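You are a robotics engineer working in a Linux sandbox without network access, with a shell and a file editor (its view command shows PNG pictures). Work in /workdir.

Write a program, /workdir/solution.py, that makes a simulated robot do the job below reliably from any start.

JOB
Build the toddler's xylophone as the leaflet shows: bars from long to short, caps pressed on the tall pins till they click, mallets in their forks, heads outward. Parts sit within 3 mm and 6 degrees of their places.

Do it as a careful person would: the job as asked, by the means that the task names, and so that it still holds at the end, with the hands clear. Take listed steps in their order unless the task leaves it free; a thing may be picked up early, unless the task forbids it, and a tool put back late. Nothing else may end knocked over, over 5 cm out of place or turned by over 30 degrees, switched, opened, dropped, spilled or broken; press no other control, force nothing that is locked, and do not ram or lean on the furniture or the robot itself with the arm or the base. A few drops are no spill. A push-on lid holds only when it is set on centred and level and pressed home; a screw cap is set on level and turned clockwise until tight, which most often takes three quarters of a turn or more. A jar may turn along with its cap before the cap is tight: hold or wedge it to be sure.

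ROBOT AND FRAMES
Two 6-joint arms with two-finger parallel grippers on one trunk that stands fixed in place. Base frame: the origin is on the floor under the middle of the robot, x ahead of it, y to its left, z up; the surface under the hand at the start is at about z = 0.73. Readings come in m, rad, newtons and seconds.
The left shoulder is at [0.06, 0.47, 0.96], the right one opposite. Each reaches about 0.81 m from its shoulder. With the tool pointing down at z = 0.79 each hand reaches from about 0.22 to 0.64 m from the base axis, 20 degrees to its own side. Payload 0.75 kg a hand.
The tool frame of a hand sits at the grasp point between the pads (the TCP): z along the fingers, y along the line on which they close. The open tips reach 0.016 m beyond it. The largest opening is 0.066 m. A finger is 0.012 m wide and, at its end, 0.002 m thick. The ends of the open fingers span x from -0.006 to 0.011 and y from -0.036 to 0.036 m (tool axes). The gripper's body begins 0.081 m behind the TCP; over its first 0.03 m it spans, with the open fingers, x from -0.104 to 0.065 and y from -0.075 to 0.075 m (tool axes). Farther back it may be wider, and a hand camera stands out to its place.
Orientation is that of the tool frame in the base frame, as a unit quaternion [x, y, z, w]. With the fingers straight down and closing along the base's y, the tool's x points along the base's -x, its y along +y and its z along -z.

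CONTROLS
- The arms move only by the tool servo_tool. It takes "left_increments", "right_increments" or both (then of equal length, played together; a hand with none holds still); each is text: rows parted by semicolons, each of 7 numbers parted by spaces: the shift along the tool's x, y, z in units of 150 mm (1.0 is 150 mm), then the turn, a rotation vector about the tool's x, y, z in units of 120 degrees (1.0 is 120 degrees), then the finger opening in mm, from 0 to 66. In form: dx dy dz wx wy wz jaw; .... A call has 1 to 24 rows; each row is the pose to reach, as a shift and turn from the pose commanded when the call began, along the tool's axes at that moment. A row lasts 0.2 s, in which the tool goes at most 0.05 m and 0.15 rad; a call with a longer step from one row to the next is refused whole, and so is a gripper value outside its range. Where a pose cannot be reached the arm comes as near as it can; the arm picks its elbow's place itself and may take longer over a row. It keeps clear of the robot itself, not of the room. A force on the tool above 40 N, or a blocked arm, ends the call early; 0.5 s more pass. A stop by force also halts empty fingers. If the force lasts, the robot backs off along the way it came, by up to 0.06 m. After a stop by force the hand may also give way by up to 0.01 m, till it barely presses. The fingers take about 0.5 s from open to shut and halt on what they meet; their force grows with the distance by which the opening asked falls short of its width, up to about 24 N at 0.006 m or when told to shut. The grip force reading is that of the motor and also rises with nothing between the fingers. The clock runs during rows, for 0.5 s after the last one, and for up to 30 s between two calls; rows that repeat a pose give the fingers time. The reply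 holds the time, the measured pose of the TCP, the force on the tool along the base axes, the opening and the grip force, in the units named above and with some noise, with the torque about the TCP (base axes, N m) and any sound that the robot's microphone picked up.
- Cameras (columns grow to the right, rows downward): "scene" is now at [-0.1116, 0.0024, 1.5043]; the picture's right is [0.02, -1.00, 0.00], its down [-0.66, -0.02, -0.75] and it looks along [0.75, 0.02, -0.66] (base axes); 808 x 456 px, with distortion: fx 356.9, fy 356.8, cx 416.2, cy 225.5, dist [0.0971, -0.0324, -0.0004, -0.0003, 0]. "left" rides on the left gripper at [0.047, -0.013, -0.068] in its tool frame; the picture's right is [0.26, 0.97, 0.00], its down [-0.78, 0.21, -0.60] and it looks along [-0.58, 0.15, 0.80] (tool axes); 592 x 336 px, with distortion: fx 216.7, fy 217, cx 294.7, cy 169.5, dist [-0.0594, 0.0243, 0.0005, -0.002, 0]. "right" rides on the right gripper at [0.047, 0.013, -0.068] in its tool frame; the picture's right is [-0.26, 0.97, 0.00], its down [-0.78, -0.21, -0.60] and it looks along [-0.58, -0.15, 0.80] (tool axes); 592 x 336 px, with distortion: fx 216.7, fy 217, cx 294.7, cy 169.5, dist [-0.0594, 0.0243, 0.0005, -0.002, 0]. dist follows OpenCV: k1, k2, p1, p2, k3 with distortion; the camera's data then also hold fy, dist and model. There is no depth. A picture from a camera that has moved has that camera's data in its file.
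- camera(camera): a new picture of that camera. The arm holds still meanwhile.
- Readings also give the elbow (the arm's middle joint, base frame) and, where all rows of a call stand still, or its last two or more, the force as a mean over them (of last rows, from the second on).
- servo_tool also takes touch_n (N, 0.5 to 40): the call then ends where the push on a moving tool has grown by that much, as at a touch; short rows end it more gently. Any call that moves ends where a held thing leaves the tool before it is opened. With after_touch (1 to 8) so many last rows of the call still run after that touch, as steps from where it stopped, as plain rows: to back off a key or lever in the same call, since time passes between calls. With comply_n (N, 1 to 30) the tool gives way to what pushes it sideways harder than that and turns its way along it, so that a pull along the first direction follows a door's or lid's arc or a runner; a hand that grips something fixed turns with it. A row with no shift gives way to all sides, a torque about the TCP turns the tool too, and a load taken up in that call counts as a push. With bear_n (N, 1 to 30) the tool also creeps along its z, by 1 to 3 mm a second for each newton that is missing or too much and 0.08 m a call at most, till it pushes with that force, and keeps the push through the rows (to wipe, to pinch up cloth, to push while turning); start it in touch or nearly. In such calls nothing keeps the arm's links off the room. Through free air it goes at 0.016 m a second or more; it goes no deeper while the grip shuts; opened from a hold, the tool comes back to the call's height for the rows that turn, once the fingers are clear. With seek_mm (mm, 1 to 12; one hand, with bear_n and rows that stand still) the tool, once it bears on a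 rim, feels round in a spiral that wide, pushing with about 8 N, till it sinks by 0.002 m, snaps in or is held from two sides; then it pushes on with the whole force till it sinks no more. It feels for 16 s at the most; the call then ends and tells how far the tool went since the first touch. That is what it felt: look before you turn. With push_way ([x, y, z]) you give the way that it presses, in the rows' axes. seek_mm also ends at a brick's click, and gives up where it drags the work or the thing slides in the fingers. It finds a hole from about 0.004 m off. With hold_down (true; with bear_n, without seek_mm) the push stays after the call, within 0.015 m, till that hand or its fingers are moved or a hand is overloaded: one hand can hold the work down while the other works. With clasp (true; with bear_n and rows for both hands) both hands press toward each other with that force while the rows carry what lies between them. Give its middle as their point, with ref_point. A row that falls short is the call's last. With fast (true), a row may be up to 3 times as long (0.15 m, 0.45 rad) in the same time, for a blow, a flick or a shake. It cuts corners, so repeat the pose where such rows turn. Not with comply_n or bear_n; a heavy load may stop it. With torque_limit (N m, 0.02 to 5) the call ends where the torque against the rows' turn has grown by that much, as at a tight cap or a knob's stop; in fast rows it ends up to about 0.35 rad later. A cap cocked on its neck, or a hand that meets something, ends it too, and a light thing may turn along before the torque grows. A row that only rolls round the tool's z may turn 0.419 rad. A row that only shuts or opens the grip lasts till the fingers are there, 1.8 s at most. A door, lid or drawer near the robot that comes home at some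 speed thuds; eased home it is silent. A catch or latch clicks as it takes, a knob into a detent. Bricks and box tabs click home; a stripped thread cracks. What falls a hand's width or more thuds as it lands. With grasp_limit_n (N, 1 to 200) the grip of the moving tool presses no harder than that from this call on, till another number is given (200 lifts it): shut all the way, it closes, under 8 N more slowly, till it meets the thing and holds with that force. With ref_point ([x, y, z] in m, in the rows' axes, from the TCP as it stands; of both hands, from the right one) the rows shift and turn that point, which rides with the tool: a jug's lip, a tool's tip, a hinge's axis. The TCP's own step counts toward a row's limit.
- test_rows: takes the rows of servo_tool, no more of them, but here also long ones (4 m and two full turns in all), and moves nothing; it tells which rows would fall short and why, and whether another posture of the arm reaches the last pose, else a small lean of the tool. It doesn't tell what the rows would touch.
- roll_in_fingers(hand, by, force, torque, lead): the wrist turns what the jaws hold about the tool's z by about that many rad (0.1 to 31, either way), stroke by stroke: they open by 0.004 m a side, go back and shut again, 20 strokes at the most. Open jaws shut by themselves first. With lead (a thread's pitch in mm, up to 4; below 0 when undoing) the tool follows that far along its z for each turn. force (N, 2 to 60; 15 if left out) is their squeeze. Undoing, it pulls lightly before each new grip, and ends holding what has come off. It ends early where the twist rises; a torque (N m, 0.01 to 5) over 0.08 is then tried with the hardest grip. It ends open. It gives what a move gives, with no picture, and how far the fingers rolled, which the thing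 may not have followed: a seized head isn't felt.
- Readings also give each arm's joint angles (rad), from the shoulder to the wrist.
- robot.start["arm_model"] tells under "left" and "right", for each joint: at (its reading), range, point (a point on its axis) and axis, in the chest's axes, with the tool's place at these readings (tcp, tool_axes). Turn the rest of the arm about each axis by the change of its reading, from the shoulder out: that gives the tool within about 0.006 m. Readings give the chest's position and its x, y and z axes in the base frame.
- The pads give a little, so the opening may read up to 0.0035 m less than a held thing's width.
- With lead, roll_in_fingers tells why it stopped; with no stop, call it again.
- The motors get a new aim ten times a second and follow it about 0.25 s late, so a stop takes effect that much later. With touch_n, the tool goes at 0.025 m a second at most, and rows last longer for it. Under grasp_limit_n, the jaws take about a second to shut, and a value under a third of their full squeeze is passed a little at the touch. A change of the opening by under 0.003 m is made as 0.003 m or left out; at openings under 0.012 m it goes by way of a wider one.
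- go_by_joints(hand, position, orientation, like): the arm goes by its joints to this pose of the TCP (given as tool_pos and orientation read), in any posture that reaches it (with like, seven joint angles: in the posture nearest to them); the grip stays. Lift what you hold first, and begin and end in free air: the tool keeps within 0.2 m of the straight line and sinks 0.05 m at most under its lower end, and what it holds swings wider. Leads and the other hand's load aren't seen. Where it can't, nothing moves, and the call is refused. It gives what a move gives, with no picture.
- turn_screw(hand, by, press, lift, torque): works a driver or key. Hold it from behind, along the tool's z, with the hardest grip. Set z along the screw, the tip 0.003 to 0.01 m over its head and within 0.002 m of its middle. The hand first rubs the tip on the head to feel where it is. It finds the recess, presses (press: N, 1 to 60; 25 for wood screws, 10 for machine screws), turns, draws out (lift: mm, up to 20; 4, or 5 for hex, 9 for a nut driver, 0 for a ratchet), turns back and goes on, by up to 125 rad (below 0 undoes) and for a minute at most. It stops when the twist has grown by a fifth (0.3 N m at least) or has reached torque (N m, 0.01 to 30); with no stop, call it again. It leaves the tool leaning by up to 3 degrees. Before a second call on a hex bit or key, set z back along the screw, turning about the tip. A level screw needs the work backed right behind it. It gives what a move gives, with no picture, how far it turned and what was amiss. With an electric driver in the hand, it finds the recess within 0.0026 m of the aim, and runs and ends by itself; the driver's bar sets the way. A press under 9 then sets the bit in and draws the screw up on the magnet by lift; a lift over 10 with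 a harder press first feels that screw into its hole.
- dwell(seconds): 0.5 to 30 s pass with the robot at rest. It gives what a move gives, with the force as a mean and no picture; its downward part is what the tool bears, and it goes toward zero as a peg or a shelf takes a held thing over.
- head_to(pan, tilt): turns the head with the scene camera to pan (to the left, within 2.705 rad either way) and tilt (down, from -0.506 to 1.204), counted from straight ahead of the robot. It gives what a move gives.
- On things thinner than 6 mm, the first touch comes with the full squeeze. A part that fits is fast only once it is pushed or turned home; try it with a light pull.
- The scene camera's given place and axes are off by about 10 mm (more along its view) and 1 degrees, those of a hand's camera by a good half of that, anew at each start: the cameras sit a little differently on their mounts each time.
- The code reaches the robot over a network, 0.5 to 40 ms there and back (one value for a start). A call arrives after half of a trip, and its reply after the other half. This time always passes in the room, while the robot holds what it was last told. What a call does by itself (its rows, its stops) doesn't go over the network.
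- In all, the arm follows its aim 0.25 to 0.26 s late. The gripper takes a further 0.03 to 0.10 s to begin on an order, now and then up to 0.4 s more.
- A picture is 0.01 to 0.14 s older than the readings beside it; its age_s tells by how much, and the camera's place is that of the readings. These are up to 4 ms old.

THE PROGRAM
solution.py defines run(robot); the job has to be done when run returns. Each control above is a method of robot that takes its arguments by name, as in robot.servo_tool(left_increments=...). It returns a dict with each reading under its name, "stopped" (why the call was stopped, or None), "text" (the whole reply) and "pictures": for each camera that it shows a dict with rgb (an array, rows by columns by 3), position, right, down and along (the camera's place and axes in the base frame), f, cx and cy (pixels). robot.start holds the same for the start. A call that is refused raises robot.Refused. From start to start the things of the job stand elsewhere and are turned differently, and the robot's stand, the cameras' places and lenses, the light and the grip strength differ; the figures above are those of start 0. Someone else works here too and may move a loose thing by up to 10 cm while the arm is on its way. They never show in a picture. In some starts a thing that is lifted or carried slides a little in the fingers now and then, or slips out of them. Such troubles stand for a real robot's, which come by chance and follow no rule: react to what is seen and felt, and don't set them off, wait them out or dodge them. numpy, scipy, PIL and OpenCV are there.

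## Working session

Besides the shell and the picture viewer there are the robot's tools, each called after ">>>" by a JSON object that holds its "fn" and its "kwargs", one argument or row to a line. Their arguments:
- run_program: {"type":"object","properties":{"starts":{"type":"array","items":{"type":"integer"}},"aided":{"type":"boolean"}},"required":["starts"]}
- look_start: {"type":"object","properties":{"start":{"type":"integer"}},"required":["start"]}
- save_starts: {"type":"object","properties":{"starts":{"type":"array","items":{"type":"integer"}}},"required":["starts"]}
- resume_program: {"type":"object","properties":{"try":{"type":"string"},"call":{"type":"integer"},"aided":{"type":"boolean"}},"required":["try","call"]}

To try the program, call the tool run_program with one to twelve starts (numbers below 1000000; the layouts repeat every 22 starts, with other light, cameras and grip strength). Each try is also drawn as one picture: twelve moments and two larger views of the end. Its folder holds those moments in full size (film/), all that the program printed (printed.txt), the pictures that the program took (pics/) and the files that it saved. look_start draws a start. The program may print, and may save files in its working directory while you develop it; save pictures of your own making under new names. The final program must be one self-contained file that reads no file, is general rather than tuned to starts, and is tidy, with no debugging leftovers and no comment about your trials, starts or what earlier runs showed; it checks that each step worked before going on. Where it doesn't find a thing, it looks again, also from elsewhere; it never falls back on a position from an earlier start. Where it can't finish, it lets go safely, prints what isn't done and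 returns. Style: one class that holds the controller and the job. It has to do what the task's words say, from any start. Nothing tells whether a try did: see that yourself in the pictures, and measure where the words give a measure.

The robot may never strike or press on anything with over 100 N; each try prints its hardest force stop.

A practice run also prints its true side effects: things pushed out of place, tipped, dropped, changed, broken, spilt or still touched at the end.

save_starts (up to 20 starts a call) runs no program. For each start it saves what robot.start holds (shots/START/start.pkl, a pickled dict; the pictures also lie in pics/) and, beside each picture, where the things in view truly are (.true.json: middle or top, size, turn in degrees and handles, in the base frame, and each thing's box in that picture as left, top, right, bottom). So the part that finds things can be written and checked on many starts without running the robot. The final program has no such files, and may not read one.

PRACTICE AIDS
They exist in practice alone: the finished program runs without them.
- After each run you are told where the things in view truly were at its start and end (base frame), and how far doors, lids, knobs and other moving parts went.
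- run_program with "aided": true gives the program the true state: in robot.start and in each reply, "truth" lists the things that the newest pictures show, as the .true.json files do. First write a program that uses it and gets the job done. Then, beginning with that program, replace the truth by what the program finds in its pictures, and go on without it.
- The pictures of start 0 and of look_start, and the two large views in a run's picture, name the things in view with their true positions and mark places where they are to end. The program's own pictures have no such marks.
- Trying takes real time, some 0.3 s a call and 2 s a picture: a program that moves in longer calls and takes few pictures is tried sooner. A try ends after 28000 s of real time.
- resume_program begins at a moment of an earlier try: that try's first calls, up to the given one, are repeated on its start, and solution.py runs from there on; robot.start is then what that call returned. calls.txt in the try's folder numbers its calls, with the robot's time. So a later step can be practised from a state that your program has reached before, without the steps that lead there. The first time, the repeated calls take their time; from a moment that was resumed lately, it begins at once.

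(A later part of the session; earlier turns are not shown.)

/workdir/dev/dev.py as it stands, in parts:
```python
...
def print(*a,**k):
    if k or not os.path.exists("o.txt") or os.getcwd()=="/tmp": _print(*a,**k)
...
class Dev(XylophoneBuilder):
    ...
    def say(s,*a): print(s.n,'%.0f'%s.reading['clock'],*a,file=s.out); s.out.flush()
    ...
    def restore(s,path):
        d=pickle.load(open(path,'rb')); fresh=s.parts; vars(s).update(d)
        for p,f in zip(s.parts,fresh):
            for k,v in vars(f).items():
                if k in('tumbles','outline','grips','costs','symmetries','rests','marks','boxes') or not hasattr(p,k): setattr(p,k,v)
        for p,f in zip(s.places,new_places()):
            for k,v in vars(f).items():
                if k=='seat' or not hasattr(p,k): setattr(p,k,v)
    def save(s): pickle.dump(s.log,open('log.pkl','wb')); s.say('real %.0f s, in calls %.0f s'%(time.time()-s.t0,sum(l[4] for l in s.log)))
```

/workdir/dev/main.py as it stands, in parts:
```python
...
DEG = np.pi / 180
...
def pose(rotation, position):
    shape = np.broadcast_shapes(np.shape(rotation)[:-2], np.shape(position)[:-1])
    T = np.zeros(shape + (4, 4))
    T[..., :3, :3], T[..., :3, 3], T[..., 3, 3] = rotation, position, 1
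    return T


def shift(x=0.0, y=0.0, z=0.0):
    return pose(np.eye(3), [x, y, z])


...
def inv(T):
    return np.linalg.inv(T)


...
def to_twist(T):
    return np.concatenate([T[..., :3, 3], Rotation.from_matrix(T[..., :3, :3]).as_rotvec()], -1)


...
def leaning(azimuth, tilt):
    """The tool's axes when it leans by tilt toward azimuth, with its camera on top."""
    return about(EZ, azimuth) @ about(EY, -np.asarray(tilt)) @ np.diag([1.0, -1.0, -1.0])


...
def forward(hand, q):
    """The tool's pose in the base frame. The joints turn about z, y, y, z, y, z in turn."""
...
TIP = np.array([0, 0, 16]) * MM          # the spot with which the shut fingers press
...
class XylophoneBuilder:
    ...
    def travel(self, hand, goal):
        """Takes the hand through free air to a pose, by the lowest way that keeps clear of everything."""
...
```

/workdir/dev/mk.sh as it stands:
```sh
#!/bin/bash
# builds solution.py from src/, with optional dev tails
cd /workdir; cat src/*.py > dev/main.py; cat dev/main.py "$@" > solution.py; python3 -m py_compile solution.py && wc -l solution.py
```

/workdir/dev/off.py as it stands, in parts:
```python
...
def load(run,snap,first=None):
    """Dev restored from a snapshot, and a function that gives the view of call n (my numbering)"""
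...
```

```bash
cd /workdir; cat src/g_job.py
```

```text
    # ------------------------------------------------------------ taking and putting

    def make_room(self, hand):
        self.park(HANDS[1 - HANDS.index(hand)])

    def check_on(self, hand, part, slack):
        """Measures a part afresh that should be in the hand's sight. It may have been moved or be gone."""
        view, before = self.look(hand), self.where(part)
        steps = np.linspace(-slack, slack, 15)
        moves = grid(steps, steps, (-3 * MM, 0, 3 * MM), (0, -3 * DEG, 3 * DEG))
        around = pose(about(EZ, moves[:, 3]) @ before[:3, :3], before[:3, 3] + moves[:, :3])
        guess = best_placements([view], part.outline, around, blur=2)[0]
        guess[2, 3] = before[2, 3]
        fit = self.measure(view, part, guess, self.blockers(part), (6, 4, 3, 2, 1.5, 1.5))
        self.note("check", view, part, fit, before)
        part.seat, part.T = None, fit and fit.T
        if not fit:
            self.last_seen = before[:3, 3]
            self.find_parts([view], fallen=True)
        change = np.full(6, np.inf) if part.T is None else to_twist(inv(before) @ part.T)
        if length(change[:3]) > slack + 4 * MM or length(change[3:]) > 12 * DEG:
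            raise Setback(f"the {part.name} isn't as it was")
        self.last_seen = None

    def peer_at(self, hand, part):
        """Takes a last look at a part right under the fingers. If their shadow dims its edges, its pose is kept."""
        view = self.look(hand)
        covariance = spread_in(part.T, (2, 2, 0.8), (0.7, 0.7, 2))
        fit = fit_outline([view], part.outline, part.T, covariance, (4, 3, 2, 1.5, 1.5), boxes=self.blockers(part))
        self.note("check", view, part, fit, part.T)
        if fit.share > 0.78 and fit.strain < 16:
            part.T = fit.T
        elif fit.share < 0.5 or part.kind != "cap":
            self.check_on(hand, part, 4 * MM)

    def study(self, part):
        """Measures a loose part from right above it."""
        hand, T = self.overlook(part.T[:3, 3], np.random.uniform(-0.8, 0.8), 0.1)
        self.make_room(hand)
        self.jaw[hand] = 66 * MM
        self.travel(hand, T)
        self.check_on(hand, part, 15 * MM)

    def way_from(self, part, place):
        """The route of a loose part, with the grip in which it is taken."""
        lowest = sorted(corners_of(moved(part.T, part.boxes))[0], key=lambda corner: corner[2])[:4]
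        part.T = shift(z=max(0, min(self.floor(corner) - corner[2] for corner in lowest))) @ part.T
        takes = {hand: self.takes(hand, part, part.T) for hand in HANDS}
        route = self.route(part, place, {hand: (part.grips, takes[hand][0]) for hand in HANDS})
        return route, route and inv(part.T) @ takes[route.hand][1][route.grip]

    def shove(self, part, hand, tool, way, end):
        """Pushes a loose part with the shut fingertips, from that pose of the tool along the way."""
        grip = inv(part.T) @ tool
        self.note("shove", part, hand, tool, way, end)
        self.make_room(hand)
        self.jaw[hand] = 0
        self.travel(hand, shift(z=0.035) @ tool @ shift(z=-0.02))
        self.check_on(hand, part, 12 * MM)
        start = pose(tool[:3, :3], apply(part.T @ grip, TIP)) @ shift(*-TIP)
        hover = corners_of(moved(part.T, part.boxes))[..., 2].max() - apply(start, TIP)[2] + 8 * MM
        self.travel(hand, shift(z=hover + 8 * MM) @ start)
        self.land(hand, shift(z=hover) @ start, (TIP,), 1.5 * MM)
        part.T, part.shoves, self.last_seen = None, part.shoves + 1, end[:3, 3]
        self.mishaps.append(start)
        self.lower_to(hand, apply(start, TIP)[2] - 4 * MM, TIP)
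        self.slide(hand, way + 6 * MM * unit(way), 4 * MM)
        self.rise(hand, 0.035)

    def hover_over_frame(self, hand, grip, point):
        """Brings a point of the empty hand a little above where it is in a pose that is given in the frame's axes."""
        self.make_room(hand)
        self.travel(hand, shift(z=17 * MM) @ self.frame() @ grip)
        for tolerance in (np.inf, 0.8 * MM):
            if not self.sight_frame(self.look(hand)):
                self.find_frame(hand)
                raise Setback("the frame isn't where it was")
            self.land(hand, self.frame() @ grip, (point,), tolerance)

    def hemmed_in(self, part):
        """Tells whether a loose part lies close behind the frame, and the frame may still be drawn away from it."""
        x, y, z = (inv(self.frame()) @ part.T)[:3, 3]
        behind = PLATE_FAR - 0.015 < x < PLATE_FAR + 0.05 and abs(y) < PLATE_HALF_WIDTH + 0.03 and z < RAIL_TOP
        return behind and not self.frame_drawn

    def draw_frame(self, hand):
        """Draws the frame toward the robot by the inner fork on that hand's side."""
        fork = pose(leaning(0, 30 * DEG), [FORK_X, SIDE[hand] * FORK_Y[0], PLATE_TOP + 7 * MM]) @ shift(*-PAD)
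        self.jaw[hand] = 24 * MM
        self.hover_over_frame(hand, shift(z=0.025) @ fork, PAD)
        self.frame_drawn = True
        if self.lower_to(hand, apply(fork, PAD)[2], step=2.5 * MM) > 4 * MM:
            raise Setback("the fingers don't get down round the fork")
        before = apply(self.tool(hand), PAD)
        try:
            self.set_jaw(hand, 0)
            self.glide(hand, -FRAME_DRAW * EX)
        finally:
            self.state[self.FRAME_STATE][:2] += (apply(self.tool(hand), PAD) - before)[:2]
            self.doubt[self.FRAME_STATE, self.FRAME_STATE] += np.diag(self.FRAME_DOUBT / 3) ** 2
            self.set_jaw(hand, 24 * MM)
        self.rise(hand, 0.035)
        self.find_frame(hand)

    def pick(self, part, place):
        """Grips a loose part in a way that suits its place. For one that lies awkwardly, room is made first."""
        side = "left" if place.seat[1, 3] > 0 else "right"
        if self.hemmed_in(part) and len(self.mishaps) > 5:
            return self.draw_frame(side)
        route, grip = self.way_from(part, place)
        if not route or route.cost > AWKWARD:
            self.study(part)
            route, grip = self.way_from(part, place)
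        if not route or route.cost > AWKWARD + 3 * part.shoves:
            push = self.best_push(part)
            if self.hemmed_in(part) and not (push and push[0] < AWKWARD):
                return self.draw_frame(side)
            if push and (not route or push[0] < route.cost):
                return self.shove(part, *push[1:])
        if not route:
            part.snags, self.last_seen = part.snags + 1, part.T[:3, 3]
            raise Setback(f"no hand can take the {part.name} there")
        T, hand, squared = part.T, route.hand, part.grips[route.grip]
        self.note("route", part, route, T @ grip)
        self.make_room(hand)
        self.jaw[hand] = min(width_in(part, grip) + JAW_SPARE, 66 * MM)
        self.travel(hand, shift(z=0.035) @ T @ grip @ shift(z=-0.03))
        self.check_on(hand, part, 12 * MM)
        hover = corners_of(moved(part.T, part.boxes))[..., 2].max() - apply(part.T @ grip, PAD)[2] + 10 * MM
        self.travel(hand, shift(z=hover + 8 * MM) @ part.T @ grip)
        for _ in range(3):
            self.land(hand, shift(z=hover) @ part.T @ grip, tolerance=1.2 * MM)
            self.peer_at(hand, part)
            if length((apply(self.tool(hand), PAD) - apply(part.T @ grip, PAD))[:2]) < 1.8 * MM:
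                break
        short = self.lower_to(hand, apply(part.T @ grip, PAD)[2], step=2.5 * MM)
        if short > 3.5 * MM:
            raise Setback(f"the fingers don't get down round the {part.name}")
        self.set_jaw(hand, 0)
        off = (apply(inv(part.T @ grip) @ self.tool(hand), PAD) - PAD) * [1, 0, 1]
        part.in_hand = part.gripped = shift(*-off) @ inv(squared)
        self.held[hand], part.T = part, None
        part.width, part.widest, part.failures = width_in(part, squared), width_in(part, grip), 0
        self.note("gripped", hand, part, short, off)
        self.check_grip(hand)
        self.rise(hand, 0.03)

    def check_grip(self, hand):
        """Makes sure by the opening that the part is between the fingers."""
        part = self.held[hand]
        if not part.width - 5 * MM < self.reading[hand + "_grip_width"] < part.widest + 3 * MM:
            self.last_seen = apply(self.tool(hand), PAD)
            self.let_go(hand)
            raise Setback(f"the {part.name} isn't in the grip")

    def let_go(self, hand):
        """Opens the fingers and lifts the hand off. Returns where the part was."""
        part = self.held[hand]
        T, self.held[hand], part.in_hand = self.tool(hand) @ part.in_hand, None, None
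        self.set_jaw(hand, max(part.width, self.reading[hand + "_grip_width"]) + JAW_SPARE)
        self.rise(hand, 0.035)
        return T

    def fit_in_hand(self, view, part):
        """Fits a held part in a view whose pose is given in the tool's axes."""
        def fitted(start, reaches=(2, 1.5, 1.5, 1.5)):
            pitch = 1.5 if part.kind == "mallet" else 4
            return fit_outline([view], part.outline, start, spread_in(start, (3, 1.5, 3), (1.5, pitch, 1.5)), reaches)

        def agreement(fit):
            return fit.count * fit.share

        if part.kind == "cap":
            # A cap seen end on shows little of its depth and lean, so these are kept near what they were at the grip.
            covariance = spread_in(SIGHT @ part.gripped[:3, :3], (2, 0.7, 1.2), (0.7, 1.4, 1))
            starts = pose(np.eye(3), grid((0, -1, 1, -2, 2), (0, -0.7, 0.7), [0]) @ SIGHT * MM) @ part.gripped
            fits = [fit_outline([view], part.outline, part.gripped, covariance, (1.5,) * 3, start) for start in starts]
            return max(fits, key=lambda fit: fit.share - 0.008 * fit.strain)
        fit = fitted(part.in_hand)
        if fit.share < 0.85:
            fit = max(fit, fitted(part.in_hand, (5, 4, 3, 2, 1.5, 1.5)), key=agreement)
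        if fit.share < 0.85:
            slips = grid(np.arange(-14, 15, 2) * MM, [0], np.arange(-14, 15, 2) * MM, np.arange(-30, 31, 3) * DEG)
            around = pose(about(EY, slips[:, 3]), PAD + slips[:, :3]) @ shift(*-PAD) @ part.in_hand
            slipped = fitted(best_placements([view], part.outline, around, blur=1.5)[0], (3, 2, 1.5, 1.5))
            if slipped.share > max(0.65, fit.share + 0.1):
                fit = max(fit, slipped, key=agreement)
        return fit

    def inspect(self, hand, over_frame=True):
        """Measures how the part sits in the fingers, and where the hand is over the frame."""
        self.check_grip(hand)
        part, view = self.held[hand], self.look(hand)
        own = SimpleNamespace(**{**vars(view), "T": self.camera_mount(hand)})
        fit = self.fit_in_hand(own, part)
        self.note("held", own, part, fit)
        if fit.share < 0.5 or fit.count < 15:
            if over_frame:
                raise Setback(f"the {part.name} can't be made out in the fingers")
            return
        before, part.in_hand = part.in_hand, fit.T
        if part.kind == "cap" and cap_upset(own, fit.T):
            part.gripped, part.in_hand = part.gripped @ UPSIDE_DOWN, fit.T @ UPSIDE_DOWN
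        if length(to_twist(inv(before) @ part.in_hand)[3:]) > 10 * DEG:
            raise Setback(f"the {part.name} sits otherwise in the fingers than it did")
        self.doubt[self.FRAME_STATE, self.FRAME_STATE] += np.diag([0.3 * MM, 0.3 * MM, 0.05 * DEG]) ** 2
        if over_frame and not self.sight_frame(view):
            self.rise(hand, 0.035)
            self.find_frame(hand)
            raise Setback("the frame isn't where it was")

    def misfit(self, hand, seat):
        """How far the held part's marks are from where the seat has them, and by what angle it leans."""
        part = self.held[hand]
        T, goal = self.tool(hand) @ part.in_hand, self.frame() @ seat
        axis = 0 if part.kind == "mallet" else 2
        return apply(T, part.marks) - apply(goal, part.marks), np.arccos(min(1, T[:3, axis] @ goal[:3, axis]))

    def line_up(self, hand, seat, hover, tolerance):
        """Brings the held part to that height right above its seat."""
        part = self.held[hand]

        def goal():
            return shift(z=hover) @ self.frame() @ seat @ inv(part.in_hand)

        self.travel(hand, shift(z=0.014) @ goal())
        self.inspect(hand)
        for attempt in range(5):
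            if leeway(self.joints_for(hand, goal())) < -0.03:
                raise Setback(f"the {part.name} doesn't reach its place in this grip")
            self.land(hand, goal(), apply(part.in_hand, part.marks), 0.7 * tolerance)
            self.inspect(hand)
            miss, lean = self.misfit(hand, seat)
            self.note("lined", miss, lean)
            if length(miss[:, :2]).max() < tolerance * (1 + 0.15 * attempt) and lean < 4 * DEG:
                return
        raise Setback(f"the {part.name} can't be lined up")

    def put_aside(self, hand, T):
        """Sets the held part down on the table."""
        part = self.held[hand]
        self.travel(hand, shift(z=0.025) @ T @ inv(part.in_hand))
        if part.failures < PATIENCE:
            self.inspect(hand, over_frame=False)
        self.land(hand, shift(z=8 * MM) @ T @ inv(part.in_hand))
        if self.lower_to(hand, T[2, 3] - MM, part.in_hand[:3, 3]) > 12 * MM:
            raise Setback(f"the {part.name} doesn't get down to the table")
        there = self.let_go(hand)
        part.T = pose(T[:3, :3], np.r_[there[:2, 3], T[2, 3]])

    def put_bar(self, hand, place, seat):
        part = self.held[hand]
        self.line_up(hand, seat, TALL_PIN - RAIL_TOP + 4 * MM, 0.7 * MM)
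        middle = part.in_hand[:3, 3]
        self.lower_to(hand, seat[2, 3] + 11 * MM, middle)
        self.inspect(hand)
        miss = self.misfit(hand, seat)[0]
        self.note("lined", miss, 0)
        if length(miss[:, :2]).max() > 2.2 * MM or miss[:, 2].max() > SHORT_PIN - RAIL_TOP - 1.5 * MM:
            raise Setback(f"the {part.name} doesn't go over its pins")
        self.lower_to(hand, seat[2, 3], part.in_hand[:3, 3], 2.5 * MM)

    def put_cap(self, hand, place, seat):
        part, on_tip = self.held[hand], TALL_PIN + CAP_HEIGHT / 2
        for _ in range(4):
            self.line_up(hand, seat, on_tip + 2 * MM - CAP_SEAT, 0.6 * MM)
            middle = part.in_hand[:3, 3]
            self.slide(hand, EZ * (on_tip - 5.5 * MM - apply(self.tool(hand), middle)[2]))
            miss = self.misfit(hand, seat)[0][0]
            self.note("entered", miss * 1000)
            if miss[2] < on_tip - 2.5 * MM - CAP_SEAT and length(miss[:2]) < 1.6 * MM:
                self.lower_to(hand, CAP_SEAT + 2 * MM, middle)
                return self.press(hand, place, (12, 18, 24, 30))
        raise Setback("the cap doesn't find its pin")

    def put_mallet(self, hand, place, seat):
        """The forks don't guide a mallet along its handle, so it is set in anew if it has drifted that way."""
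        aim = seat
        for attempt in range(3):
            if attempt:
                self.rise(hand, 0.025)
            self.line_up(hand, aim, 18 * MM, 1.0 * MM)
            self.lower_to(hand, seat[2, 3] + 1.5 * MM, self.held[hand].in_hand[:3, 3])
            self.inspect(hand)
            self.note("lined", *self.misfit(hand, seat))
            drift = self.misfit(hand, seat)[0].mean(0) @ self.frame()[:3, 1]
            if abs(drift) < (1.3 + 0.3 * attempt) * MM:
                break
            aim = shift(y=-0.7 * drift) @ aim

    def deliver(self, hand, place, aside=False):
        """Takes the held part to its place or, if this grip won't do for that, to a rest on the table."""
        part = self.held[hand]
        reluctance = 50 * (aside or part.failures >= PATIENCE)
        route = self.route(part, place, {hand: (inv(part.in_hand)[None], np.zeros(1))}, reluctance)
        self.note("route", part, route, route and route.T @ inv(part.in_hand))
        if not route or (route.final and (aside or part.failures > PATIENCE)):
            return self.put_aside(hand, self.any_rest(hand))
        if not route.final:
            return self.put_aside(hand, route.T)
        seat = inv(self.frame()) @ route.T
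        {"bar": self.put_bar, "cap": self.put_cap, "mallet": self.put_mallet}[part.kind](hand, place, seat)
        part.seat, place.part = seat, part
        self.let_go(hand)
        view = self.look(hand)
        self.sight_frame(view)
        self.verify(view, place)

    def press_home(self, place):
        """Presses a cap that sits on its pin with the shut fingertips."""
        part, best = place.part, {}
        for hand in HANDS:
            costs, tools = self.holds(hand, part, self.where(part), part.grips, True, self.surroundings(part))
            best[hand] = costs.min(), tools[costs.argmin()][:3, :3]
        hand = min(HANDS, key=lambda hand: best[hand][0])
        on_top = inv(self.frame()) @ pose(best[hand][1], apply(self.where(part), CAP_HEIGHT / 2 * EZ)) @ shift(*-TIP)
        self.jaw[hand] = 0
        self.hover_over_frame(hand, shift(z=8 * MM) @ on_top, TIP)
        self.lower_to(hand, apply(on_top, TIP)[2] + MM, TIP)
        self.press(hand, place, (18, 26, 32, 37))
        self.rise(hand, 0.035)

    def verify(self, view, place):
        """Looks if a part sits in its place. Returns its pose as the view shows it, or None."""
        part, T = place.part, self.where(place.part)
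        covariance = spread_in(T, (2, 2, 1), (0.7, 0.7, 2))
        fit = fit_outline([view], part.outline, T, covariance, (5, 3, 2, 1.5, 1.5), boxes=self.blockers(part))
        marks = apply(inv(self.frame()) @ fit.T, part.marks)
        misses = min((abs(ends - apply(place.seat, part.marks)) for ends in (marks, marks[::-1])), key=np.max)
        self.note("verify", view, part, fit, misses)
        seated = fit.share > 0.6 and length(misses[:, :2]).max() < 2.5 * MM and misses[:, 2].max() < 3.5 * MM
        place.done = place.clicked if part.kind == "cap" else seated
        if seated and part.kind == "bar" and length(view.T[:3, 3] - T[:3, 3]) < 0.16:
            part.seat = inv(self.frame()) @ flat(*fit.T[:2, 3], BAR_SEAT, heading(fit.T))
        return fit.T if fit.share > 0.6 else None
```

```bash
cd /workdir; cat src/h_run.py
```

```text
    # ------------------------------------------------------------ the job

    def loose_for(self, place):
        return [part for part in self.parts
                if part.kind == place.kind and part.index in (None, place.index) and part.seat is None]

    def part_for(self, place):
        """The part to go on with. Like parts are dealt out to their places from left to right."""
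        like = self.loose_for(place)
        self.search(lambda: any(part.T is not None for part in like))
        known = sorted((part for part in like if part.T is not None), key=lambda part: -part.T[1, 3])
        if not known:
            raise Setback(f"{place.name} can't be found")
        rank = sum(other.kind == place.kind and not other.part and other.seat[1, 3] > place.seat[1, 3]
                   for other in self.places)
        order = [(part.snags > 4, part is not place.meant, not self.on_frame(part.T[:3, 3]), abs(k - rank))
                 for k, part in enumerate(known)]
        place.meant = known[order.index(min(order))]
        return place.meant

    def capped(self, bar):
        return any(place.kind == "cap" and place.index == bar.index and place.part for place in self.places)

    def buried(self, cap, place):
        """Tells whether a cap is gone from sight, or lies on the plate where the fingers don't get at it."""
        if cap.T is None or not self.on_frame(cap.T[:3, 3]) or cap.T[2, 3] > BAR_SEAT + 5 * MM:
            return cap.T is None
        route = self.way_from(cap, place)[0]
        return not route or route.cost > AWKWARD

    def take_off(self, part, place):
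        """Takes a loose part off the frame and sets it on the table."""
        def step(hand):
            if hand:
                return self.deliver(hand, place, aside=True)
            self.search(lambda: part.T is not None, self.last_seen)
            if part.T is None:
                raise Setback(f"the {part.name} can't be found")
            self.pick(part, place)

        self.persist(place.name, step, lambda: part.T is not None and not self.on_frame(part.T[:3, 3]), 10)

    def dig_out(self, cap, place, spot):
        """Lifts off uncapped bars, the nearest first, till a fallen cap can be taken out. Then puts them back."""
        bars = self.places[:len(BAR_NAMES)]
        while self.buried(cap, place):
            y, span = (spot[1], 1.0) if cap.T is None else (cap.T[1, 3], 0.07)
            gaps = [abs(self.where(bar.part)[1, 3] - y) if bar.done and not self.capped(bar) else np.inf
                    for bar in bars]
            if min(gaps) > span:
                break
            bar = bars[np.argmin(gaps)]
            part, there = bar.part, self.where(bar.part)
            part.T, part.seat, bar.part, bar.done = there, None, None, False
            self.take_off(part, bar)
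            self.search(lambda: cap.T is not None, there[:3, 3], all_over=False)
        if cap.T is not None and self.on_frame(cap.T[:3, 3]):
            self.take_off(cap, place)
        for bar in bars:
            if not bar.done:
                self.fill(bar)

    def track_down(self, place):
        """Finds the part that was last lost from sight, and digs it out if it is a cap among the bars."""
        like, spot, self.last_seen = self.loose_for(place), self.last_seen, None
        self.search(lambda: all(part.T is not None for part in like), spot)
        for part in like:
            if part.kind == "cap" and part.snags <= 4 and self.buried(part, place):
                part.snags += 3
                self.dig_out(part, place, spot)

    def look_closer(self, place):
        """Verifies a place from right above it."""
        hand, T = self.overlook(self.where(place.part)[:3, 3], np.random.uniform(-0.8, 0.8), 0.12)
        self.make_room(hand)
        self.jaw[hand] = 66 * MM
        view = self.look_from(hand, T)
        if not self.sight_frame(view):
            view = self.find_frame(hand)
        return self.verify(view, place)

    def mend(self, place):
        """Takes a second look at a part that doesn't seem to be home, and presses it home or counts it as loose."""
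        part, seen = place.part, self.look_closer(place)
        if place.done or (part.kind == "bar" and self.capped(place)):
            return
        if part.kind == "cap" and seen is not None and length((seen - self.where(part))[:2, 3]) < 2.5 * MM:
            return self.press_home(place)
        self.last_seen = self.where(part)[:3, 3]
        part.T, part.seat, place.part = seen, None, None

    def recover(self):
        """Gets the hands off what they may touch, and sees what they still hold."""
        for hand in HANDS:
            self.mishaps.append(self.tool(hand))
            with suppress(Setback):
                if self.held[hand]:
                    self.held[hand].failures += 1
                    self.check_grip(hand)
                if self.tool(hand)[2, 3] < 0.08:
                    self.rise(hand, 0.03)

    def empty_hands(self):
        """Puts down what the hands hold."""
        for hand in HANDS:
            for _ in range(3):
                if self.held[hand]:
                    self.held[hand].failures = PATIENCE
                    try:
                        self.put_aside(hand, self.any_rest(hand))
                    except Setback:
                        self.recover()
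            if self.held[hand]:
                with suppress(Setback):
                    self.let_go(hand)

    def persist(self, name, step, finished, most=30):
        """Takes steps till the work is finished. Each starts from what the last left, told which hand is full."""
        self.mishaps = []
        for _ in range(most):
            try:
                step(next((hand for hand in HANDS if self.held[hand]), None))
            except (Setback, ValueError) as setback:
                print(f"{name}: {setback}")
                self.recover()
            if finished():
                return
        self.empty_hands()

    def fill(self, place):
        def step(hand):
            if hand:
                self.deliver(hand, place)
            elif place.part:
                self.mend(place)
            elif self.last_seen is not None:
                self.track_down(place)
            else:
                self.pick(self.part_for(place), place)

        self.persist(place.name, step, lambda: place.done or not self.ready(place))

    def ready(self, place):
        return place.kind != "cap" or self.places[place.index].done

    def review(self):
        """Looks the xylophone over, each half with the nearer hand's camera, and closer at what seems amiss."""
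        for hand in HANDS:
            self.jaw[hand] = 66 * MM
            view = self.find_frame(hand)
            done = [place for place in self.places if place.done and SIDE[hand] * place.seat[1, 3] > 0]
            for place in done:
                self.verify(view, place)
            for place in done:
                if not place.done:
                    self.look_closer(place)

    def build(self):
        self.persist("the survey", lambda hand: self.survey(), self.known, 3)
        if not self.known():
            raise Setback("the things can't be found")
        due = []
        for kind in ("bar", "cap", "mallet"):
            due += [place for place in self.places if place.kind == kind]
            for _ in range(3):
                for place in due:
                    if not place.done and self.ready(place):
                        self.fill(place)
                with suppress(Setback):
                    self.review()
                if all(place.done for place in due):
                    break

    def run(self):
        try:
            self.build()
        except (Setback, ValueError) as setback:
            print(f"Giving up: {setback}")
        finally:
            self.empty_hands()
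            for hand in HANDS:
                with suppress(Setback):
                    self.park(hand)
        undone = [place.name for place in self.places if not place.done]
        print("Not done: " + ", ".join(undone) if undone else "The xylophone is built.")


def run(robot):
    XylophoneBuilder(robot).run()
```

```bash
cd /workdir; ls runs/033_start104/d | head -40; ls runs/033_start104/pics | head -60; sed -n 70,112p runs/033_start104/calls.txt | cut -c1-160; cat dev/x12.py dev/snap.py; ls runs/033_start104/s | head -20
```

```text
041_check.jpg
046_check.jpg
059_check.jpg
062_check.jpg
067_held.jpg
076_check.jpg
079_check.jpg
084_check.jpg
088_check.jpg
094_check.jpg
098_check.jpg
100_check.jpg
104_check.jpg
112_check.jpg
116_check.jpg
121_frame.jpg
121_held.jpg
123_frame.jpg
123_held.jpg
125_frame.jpg
125_held.jpg
131_verify.jpg
133_check.jpg
138_check.jpg
143_frame.jpg
143_held.jpg
145_frame.jpg
145_held.jpg
147_frame.jpg
147_held.jpg
153_verify.jpg
156_check.jpg
160_check.jpg
166_held.jpg
175_check.jpg
179_check.jpg
185_frame.jpg
185_held.jpg
192_frame.jpg
192_held.jpg
000_left.json
000_left.png
000_right.json
000_right.png
000_scene.json
000_scene.png
006_left.json
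006_left.png
009_left.json
009_left.png
011_left.json
011_left.png
013_left.json
013_left.png
016_left.json
016_left.png
020_left.json
020_left.png
024_left.json
024_left.png
026_left.json
026_left.png
029_right.json
029_right.png
031_right.json
031_right.png
033_right.json
033_right.png
036_right.json
036_right.png
038_right.json
038_right.png
042_right.json
042_right.png
046_right.json
046_right.png
048_right.json
048_right.png
051_right.json
051_right.png
057_right.json
057_right.png
069_right.json
069_right.png
071_right.json
071_right.png
074_right.json
074_right.png
077_right.json
077_right.png
084_right.json
084_right.png
095_left.json
095_left.png
099_left.json
099_left.png
105_left.json
105_left.png
110_left.json
110_left.png
70 120.6 s servo_tool
71 121.5 s servo_tool
72 122.4 s servo_tool
73 124.1 s servo_tool
74 129.3 s servo_tool
75 132.0 s servo_tool
76 132.0 s camera
77 133.7 s servo_tool
78 138.4 s servo_tool
79 138.4 s camera
80 140.1 s servo_tool
81 145.2 s servo_tool
82 146.5 s go_by_joints
83 148.4 s servo_tool
84 148.5 s camera
85 152.2 s servo_tool
86 153.6 s go_by_joints
87 155.5 s servo_tool
88 155.5 s camera
89 159.2 s servo_tool
90 160.5 s go_by_joints
91 161.4 s servo_tool
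92 162.7 s go_by_joints
93 164.6 s servo_tool
94 164.6 s camera
95 168.2 s servo_tool
96 169.6 s go_by_joints
97 171.3 s servo_tool
98 171.3 s camera
99 175.1 s servo_tool
100 175.1 s camera
101 178.8 s servo_tool
102 180.0 s go_by_joints
103 182.1 s servo_tool
104 182.2 s camera
105 186.3 s servo_tool
106 187.6 s go_by_joints
107 188.9 s servo_tool
108 190.2 s go_by_joints
109 191.5 s servo_tool
110 192.3 s go_by_joints
111 194.8 s servo_tool
112 194.8 s camera
class Res(Dev):
    def draw_frame(s,h): s.say('DRAW',h); super().draw_frame(h); s.say('DRAWN',s.state[30:]*[1e3,1e3,57.3])
def run(robot):
    s=Res(robot)
    try:
        s.restore(SNAP); s.fails=0; s.most=1
        for place in s.places:
            if not place.done: s.fill(place)
            if STOP and place.name==STOP: break
        s.review()
        for h in HANDS: s.park(h)
    except ZeroDivisionError: pass
    except Exception: s.say('EXC',traceback.format_exc()); _print('EXC')
    finally: s.save(); _print('undone',sum(not p.done for p in s.places))
STOP=None
SNAP='/workdir/runs/026_start79/s/setback_111.pkl'; STOP='the yellow bar'
fill_109.pkl
fill_131.pkl
fill_153.pkl
fill_203.pkl
fill_228.pkl
fill_277.pkl
fill_299.pkl
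fill_347.pkl
fill_39.pkl
setback_100.pkl
setback_101.pkl
setback_104.pkl
setback_105.pkl
setback_107.pkl
setback_109.pkl
setback_349.pkl
setback_351.pkl
setback_353.pkl
setback_355.pkl
setback_357.pkl
```

```bash
cd /workdir; python3 -c "
import cv2,numpy as np
ims=[cv2.resize(cv2.imread('runs/033_start104/d/%s_check.jpg'%n),None,fx=.55,fy=.55) for n in ('076','079','084','088','098','104')]
cv2.imwrite('v/a.png',np.vstack([np.hstack(ims[k:k+2]) for k in (0,2,4)]))"; python3 - <<'E'
import pickle
L=pickle.load(open('/workdir/runs/033_start104/log.pkl','rb'))
for n in (81,85,86,105): print(n, L[n-1][2]['text'][:1200]); print()
E
```

```text
81 clock: 145.2
left_tool_pos: [0.1806, 0.0551, 0.85]
left_orientation: [0.944, 0.241, 0.22, -0.052]
left_contact_force: [-2.5, 4.8, 7.5]
left_torque: [0.24, 0.12, -0.02]
left_grip_width: 0.066
left_gripper_force: 0.0
left_joint angles: [1.477, 0.532, 0.0, 1.597, -0.447, 1.23, -0.967]
left_elbow: [0.0789, 0.267, 1.1879]
left hand out of reach, approached as far as the arm can: row 20 (row 20: the arm would meet the robot's body; short by 0.006 m and 0.0 rad)
right_tool_pos: [0.361, -0.3515, 0.9993]
right_orientation: [0.963, 0.002, 0.265, 0.044]
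right_contact_force: [0.6, 1.2, 0.3]
right_torque: [0.0, 0.04, -0.02]
right_grip_width: 0.033
right_gripper_force: 0.0
right_joint angles: [0.597, -0.344, 0.0, 2.227, -0.471, 0.901, -2.321]
right_elbow: [0.0229, -0.4951, 1.2631]
left joints allow a turn about the tool's z of: [0.698, 0.0]
chest position: [-0.0001, 0.0001, 0.9601]
chest axes: [[1.0, 0.0, 0.0], [0.0, 1.0, 0.0], [0.0, 0.0, 1.0]]
head pan, tilt: [-0.108, 1.028]

85 clock: 152.2
left_tool_pos: [0.1733, 0.0668, 0.8482]
left_orientation: [0.966, -0.118, 0.226, 0.036]
left_contact_force: [-0.4, -5.8, 3.1]
left_torque: [-0.15, 0.03, 0.07]
left_grip_width: 0.066
left_gripper_force: 0.1
left_joint angles: [1.497, 0.332, 0.0, 1.958, -0.634, 0.789, -1.447]
left_elbow: [0.0709, 0.3169, 1.224]
left hand out of reach, approached as far as the arm can: row 4 (row 4: the arm would meet the robot's body; short by 0.005 m and 0.052 rad)
right_tool_pos: [0.3608, -0.3517, 0.9992]
right_orientation: [0.963, 0.002, 0.265, 0.045]
right_contact_force: [1.0, 1.3, 1.2]
right_torque: [-0.03, 0.02, -0.02]
right_grip_width: 0.033
right_gripper_force: 0.1
right_joint angles: [0.597, -0.344, 0.0, 2.229, -0.473, 0.901, -2.321]
right_elbow: [0.0231, -0.495, 1.262]
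left joints allow a turn about the tool's z of: [0.0, -0.175]
chest position: [-0.0001, 0.0001, 0.9601]
chest axes: [[1.0, 0.0, 0.0], [0.0, 1.0, 0.0], [0.0, 0.0, 1.0]]
head pan, tilt: [-0.108, 1.028]

86 clock: 153.6
left_tool_pos: [0.1734, 0.067, 0.8482]
left_orientation: [0.966, -0.119, 0.227, 0.036]
left_contact_force: [-0.1, 0.4, 1.6]
left_torque: [-0.07, 0.03, -0.09]
left_grip_width: 0.0658
left_gripper_force: 0.1
left_joint angles: [1.499, 0.332, 0.0, 1.96, -0.637, 0.789, -1.447]
left_elbow: [0.0709, 0.3169, 1.224]
right_tool_pos: [0.361, -0.3522, 0.9994]
right_orientation: [0.963, 0.003, 0.265, 0.044]
right_contact_force: [-0.5, -0.5, -0.5]
right_torque: [0.0, 0.02, 0.0]
right_grip_width: 0.033
right_gripper_force: 0.0
right_joint angles: [0.595, -0.344, 0.0, 2.229, -0.475, 0.901, -2.32]
right_elbow: [0.0231, -0.495, 1.262]
chest position: [-0.0001, 0.0001, 0.9601]
chest axes: [[1.0, 0.0, 0.0], [0.0, 1.0, 0.0], [0.0, 0.0, 1.0]]
head pan, tilt: [-0.108, 1.028]
stops so far: 1
stopped (left hand): the arm was blocked (hand on the robot's body); the commanded pose is now the measured one

105 clock: 186.3
left_tool_pos: [0.1829, 0.0651, 0.8406]
left_orientation: [0.974, 0.015, 0.224, 0.001]
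left_contact_force: [-0.1, -2.5, 0.1]
left_torque: [0.1, 0.04, 0.07]
left_grip_width: 0.0658
left_gripper_force: 0.1
left_joint angles: [1.484, 0.415, 0.0, 1.843, -0.576, 0.932, -1.267]
left_elbow: [0.0752, 0.2951, 1.21]
left hand out of reach, approached as far as the arm can: row 6 (row 6: the arm would meet the robot's body; short by 0.003 m and 0.07 rad)
right_tool_pos: [0.3607, -0.3518, 0.9993]
right_orientation: [0.963, 0.003, 0.266, 0.044]
right_contact_force: [0.7, 0.2, -0.4]
right_torque: [0.01, 0.01, 0.0]
right_grip_width: 0.033
right_gripper_force: 0.1
right_joint angles: [0.599, -0.346, 0.0, 2.229, -0.476, 0.901, -2.318]
right_elbow: [0.022, -0.496, 1.2621]
left joints allow a turn about the tool's z of: [0.175, -0.175]
chest position: [-0.0001, 0.0001, 0.9601]
chest axes: [[1.0, 0.0, 0.0], [0.0, 1.0, 0.0], [0.0, 0.0, 1.0]]
head pan, tilt: [-0.108, 1.028]
stops so far: 3
stopped in row 6 (left hand): the arm was blocked (arm near the robot's body); the commanded pose is now the measured one
```

View /workdir/v/a.png

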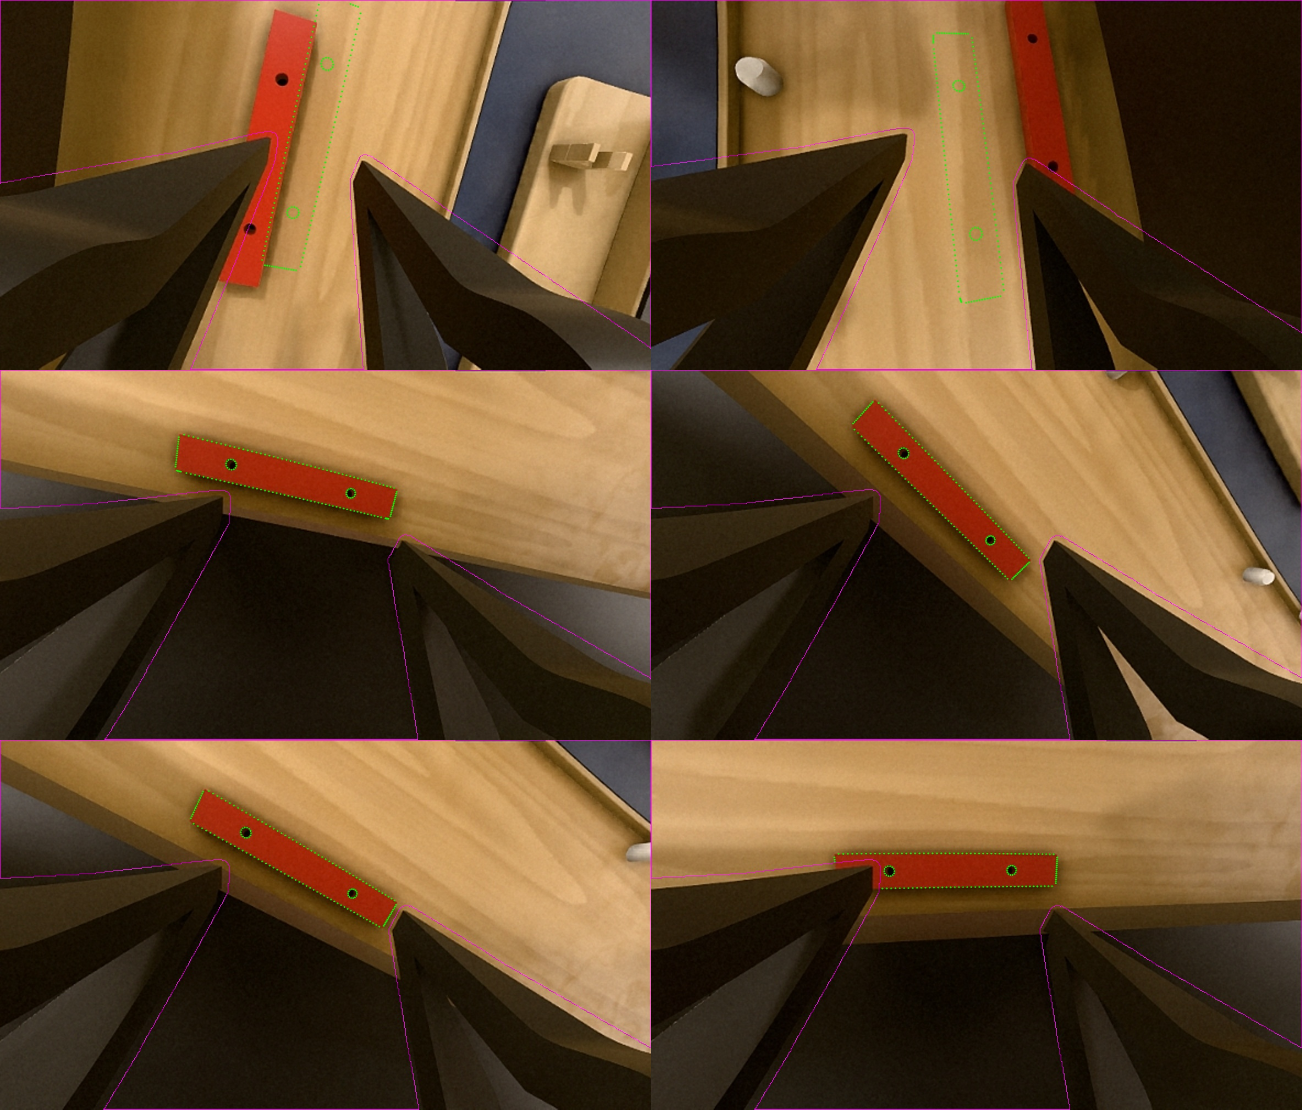

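```bash
cd /workdir; cat > dev/x13.py <<'E'
def run(robot):
    s=Dev(robot); s.restore('/workdir/runs/033_start104/s/setback_79.pkl')
    h='left'; out=[]
    s.jaw[h]=0; s.travel(h,pose(leaning(-90*DEG,20*DEG),[0.3,0.1,0.16]))
    def probe(tag,h,Ts,jaw=0):
        T0=forward(h,s.command[h]); steps=to_twist(inv(T0)@np.array(Ts))/np.repeat([0.15,120*DEG],3)
        text="; ".join(" ".join(f"{v:.6f}" for v in st)+f" {jaw}" for st in steps)
        try: r=robot.test_rows(**{h+'_increments':text})['text']
        except robot.Refused as e: r='REFUSED %s'%e
        out.append((tag,h,np.array(Ts),r)); s.say(tag,r[:700])
    for x,y in ((0.1,0.07),(0.15,0.07),(0.17,0.07),(0.185,0.07),(0.2,0.07),(0.15,-0.1),(0.15,0.2)):
        probe('top %.3f %.2f'%(x,y),h,[pose(leaning(-90*DEG,0),[x,y,z])@shift(*-TIP) for z in np.arange(.88,.76,-.005)[:24]])
    for z in (0.735,0.76,0.78,0.8,0.815,0.83):
        probe('front z %.3f'%z,h,[pose(leaning(-150*DEG,60*DEG),[x,0.07,z])@shift(*-TIP) for x in np.arange(.25,.13,-.005)[:24]])
    for y in (0.,0.2,0.3):
        probe('front y %.2f'%y,h,[pose(leaning(-130*DEG,45*DEG),[x,y,.79])@shift(*-TIP) for x in np.arange(.25,.13,-.005)[:24]])
    for az,tilt,jaw in ((-90,0,33),(-90,30,33),(-90,45,33),(-110,30,33),(-130,30,0),(-130,45,0),(-160,30,0),(90,30,33)):
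        probe('low az %d tilt %d jaw %d'%(az,tilt,jaw),h,[pose(leaning(az*DEG,tilt*DEG),[x,0.07,.735])@shift(*-TIP) for x in np.arange(.28,.16,-.005)[:24]],jaw)
    pickle.dump(out,open('probe.pkl','wb')); s.save()
E
dev/mk.sh dev/dev.py dev/x13.py; ls runs/033_start104/s | grep _7
```

```text
2264 solution.py
setback_77.pkl
```

>>> {"fn": "resume_program", "kwargs": {
  "try": "033_start104",
  "call": 79
}}

```text
start 104: the program crashed; ended at 138 s after 0 calls; force stops 0; side effects: none; picture: runs/034_start104/film.png
truly, at the start (base frame, m): xylophone frame middle [0.521, 0.015, 0.766], turned -90.0 degrees; red tone bar middle [0.478, -0.386, 0.744], turned 178.0 degrees; orange tone bar middle [0.595, 0.25, 0.744], turned -93.0 degrees; yellow tone bar middle [0.6, 0.462, 0.744], turned -167.0 degrees; green tone bar middle [0.679, -0.378, 0.744], turned -99.0 degrees; teal tone bar middle [0.551, -0.275, 0.744], turned 11.0 degrees; blue tone bar middle [0.678, 0.407, 0.744], turned -173.0 degrees; purple tone bar middle [0.539, -0.428, 0.744], turned -177.0 degrees; pink tone bar middle [0.454, 0.444, 0.744], turned -112.0 degrees; xylophone mallet middle [0.676, 0.112, 0.755], turned 90.0 degrees; xylophone mallet middle [0.676, -0.083, 0.755], turned -90.0 degrees; pin cap middle [0.588, 0.294, 0.746], turned 60.0 degrees; pin cap middle [0.383, -0.275, 0.746], turned 159.0 degrees; pin cap middle [0.366, 0.05, 0.737], turned 159.0 degrees; pin cap middle [0.367, -0.198, 0.737], turned -167.0 degrees; pin cap middle [0.682, 0.307, 0.746], turned 1.0 degrees
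truly, at the end (base frame, m): xylophone frame middle [0.521, 0.015, 0.766], turned -90.0 degrees; red tone bar middle [0.203, 0.072, 0.735], turned 179.0 degrees; orange tone bar middle [0.595, 0.25, 0.744], turned -93.0 degrees; yellow tone bar middle [0.6, 0.462, 0.744], turned -167.0 degrees; green tone bar middle [0.679, -0.378, 0.744], turned -99.0 degrees; teal tone bar middle [0.551, -0.275, 0.744], turned 11.0 degrees; blue tone bar middle [0.678, 0.407, 0.744], turned -173.0 degrees; purple tone bar middle [0.539, -0.428, 0.744], turned -177.0 degrees; pink tone bar middle [0.454, 0.444, 0.744], turned -112.0 degrees; xylophone mallet middle [0.676, 0.112, 0.755], turned 90.0 degrees; xylophone mallet middle [0.676, -0.083, 0.755], turned -90.0 degrees; pin cap middle [0.588, 0.294, 0.746], turned 60.0 degrees; pin cap middle [0.383, -0.275, 0.746], turned 159.0 degrees; pin cap middle [0.366, 0.05, 0.737], turned 159.0 degrees; pin cap middle [0.367, -0.198, 0.737], turned -167.0 degrees; pin cap middle [0.682, 0.307, 0.746], turned 1.0 degrees
Traceback (most recent call last):
  File "solution.py", line 2247, in run
    s=Dev(robot); s.restore('/workdir/runs/033_start104/s/setback_79.pkl')
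                  ~~~~~~~~~^^^^^^^^^^^^^^^^^^^^^^^^^^^^^^^^^^^^^^^^^^^^^^^
  File "solution.py", line 2238, in restore
    d=pickle.load(open(path,'rb')); fresh=s.parts; vars(s).update(d)
                  ~~~~^^^^^^^^^^^
FileNotFoundError: [Errno 2] No such file or directory: '/workdir/runs/033_start104/s/setback_79.pkl'
```

```bash
cd /workdir; ls runs/033_start104/s | grep '_8\|_7'; sed -i 's/setback_79/setback_80/' dev/x13.py; dev/mk.sh dev/dev.py dev/x13.py
```

```text
setback_77.pkl
setback_80.pkl
setback_81.pkl
setback_84.pkl
setback_85.pkl
setback_88.pkl
setback_89.pkl
2264 solution.py
```

>>> {"fn": "resume_program", "kwargs": {
  "try": "033_start104",
  "call": 80
}}

```text
start 104: the program ran to its end; ended at 143 s after 25 calls; force stops 0; side effects: none; picture: runs/035_start104/film.png
truly, at the start (base frame, m): xylophone frame middle [0.521, 0.015, 0.766], turned -90.0 degrees; red tone bar middle [0.478, -0.386, 0.744], turned 178.0 degrees; orange tone bar middle [0.595, 0.25, 0.744], turned -93.0 degrees; yellow tone bar middle [0.6, 0.462, 0.744], turned -167.0 degrees; green tone bar middle [0.679, -0.378, 0.744], turned -99.0 degrees; teal tone bar middle [0.551, -0.275, 0.744], turned 11.0 degrees; blue tone bar middle [0.678, 0.407, 0.744], turned -173.0 degrees; purple tone bar middle [0.539, -0.428, 0.744], turned -177.0 degrees; pink tone bar middle [0.454, 0.444, 0.744], turned -112.0 degrees; xylophone mallet middle [0.676, 0.112, 0.755], turned 90.0 degrees; xylophone mallet middle [0.676, -0.083, 0.755], turned -90.0 degrees; pin cap middle [0.588, 0.294, 0.746], turned 60.0 degrees; pin cap middle [0.383, -0.275, 0.746], turned 159.0 degrees; pin cap middle [0.366, 0.05, 0.737], turned 159.0 degrees; pin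 cap middle [0.367, -0.198, 0.737], turned -167.0 degrees; pin cap middle [0.682, 0.307, 0.746], turned 1.0 degrees
truly, at the end (base frame, m): xylophone frame middle [0.521, 0.015, 0.766], turned -90.0 degrees; red tone bar middle [0.203, 0.072, 0.735], turned 179.0 degrees; orange tone bar middle [0.595, 0.25, 0.744], turned -93.0 degrees; yellow tone bar middle [0.6, 0.462, 0.744], turned -167.0 degrees; green tone bar middle [0.679, -0.378, 0.744], turned -99.0 degrees; teal tone bar middle [0.551, -0.275, 0.744], turned 11.0 degrees; purple tone bar middle [0.539, -0.428, 0.744], turned -177.0 degrees; pink tone bar middle [0.454, 0.444, 0.744], turned -112.0 degrees; xylophone mallet middle [0.676, 0.112, 0.755], turned 90.0 degrees; xylophone mallet middle [0.676, -0.083, 0.755], turned -90.0 degrees; pin cap middle [0.588, 0.294, 0.746], turned 60.0 degrees; pin cap middle [0.383, -0.275, 0.746], turned 159.0 degrees; pin cap middle [0.366, 0.05, 0.737], turned 159.0 degrees; pin cap middle [0.367, -0.198, 0.737], turned -167.0 degrees; pin cap middle [0.436, -0.315, 0.746], turned 106.0 degrees; pin cap middle [0.393, 0.283, 0.746], turned 119.0 degrees
```

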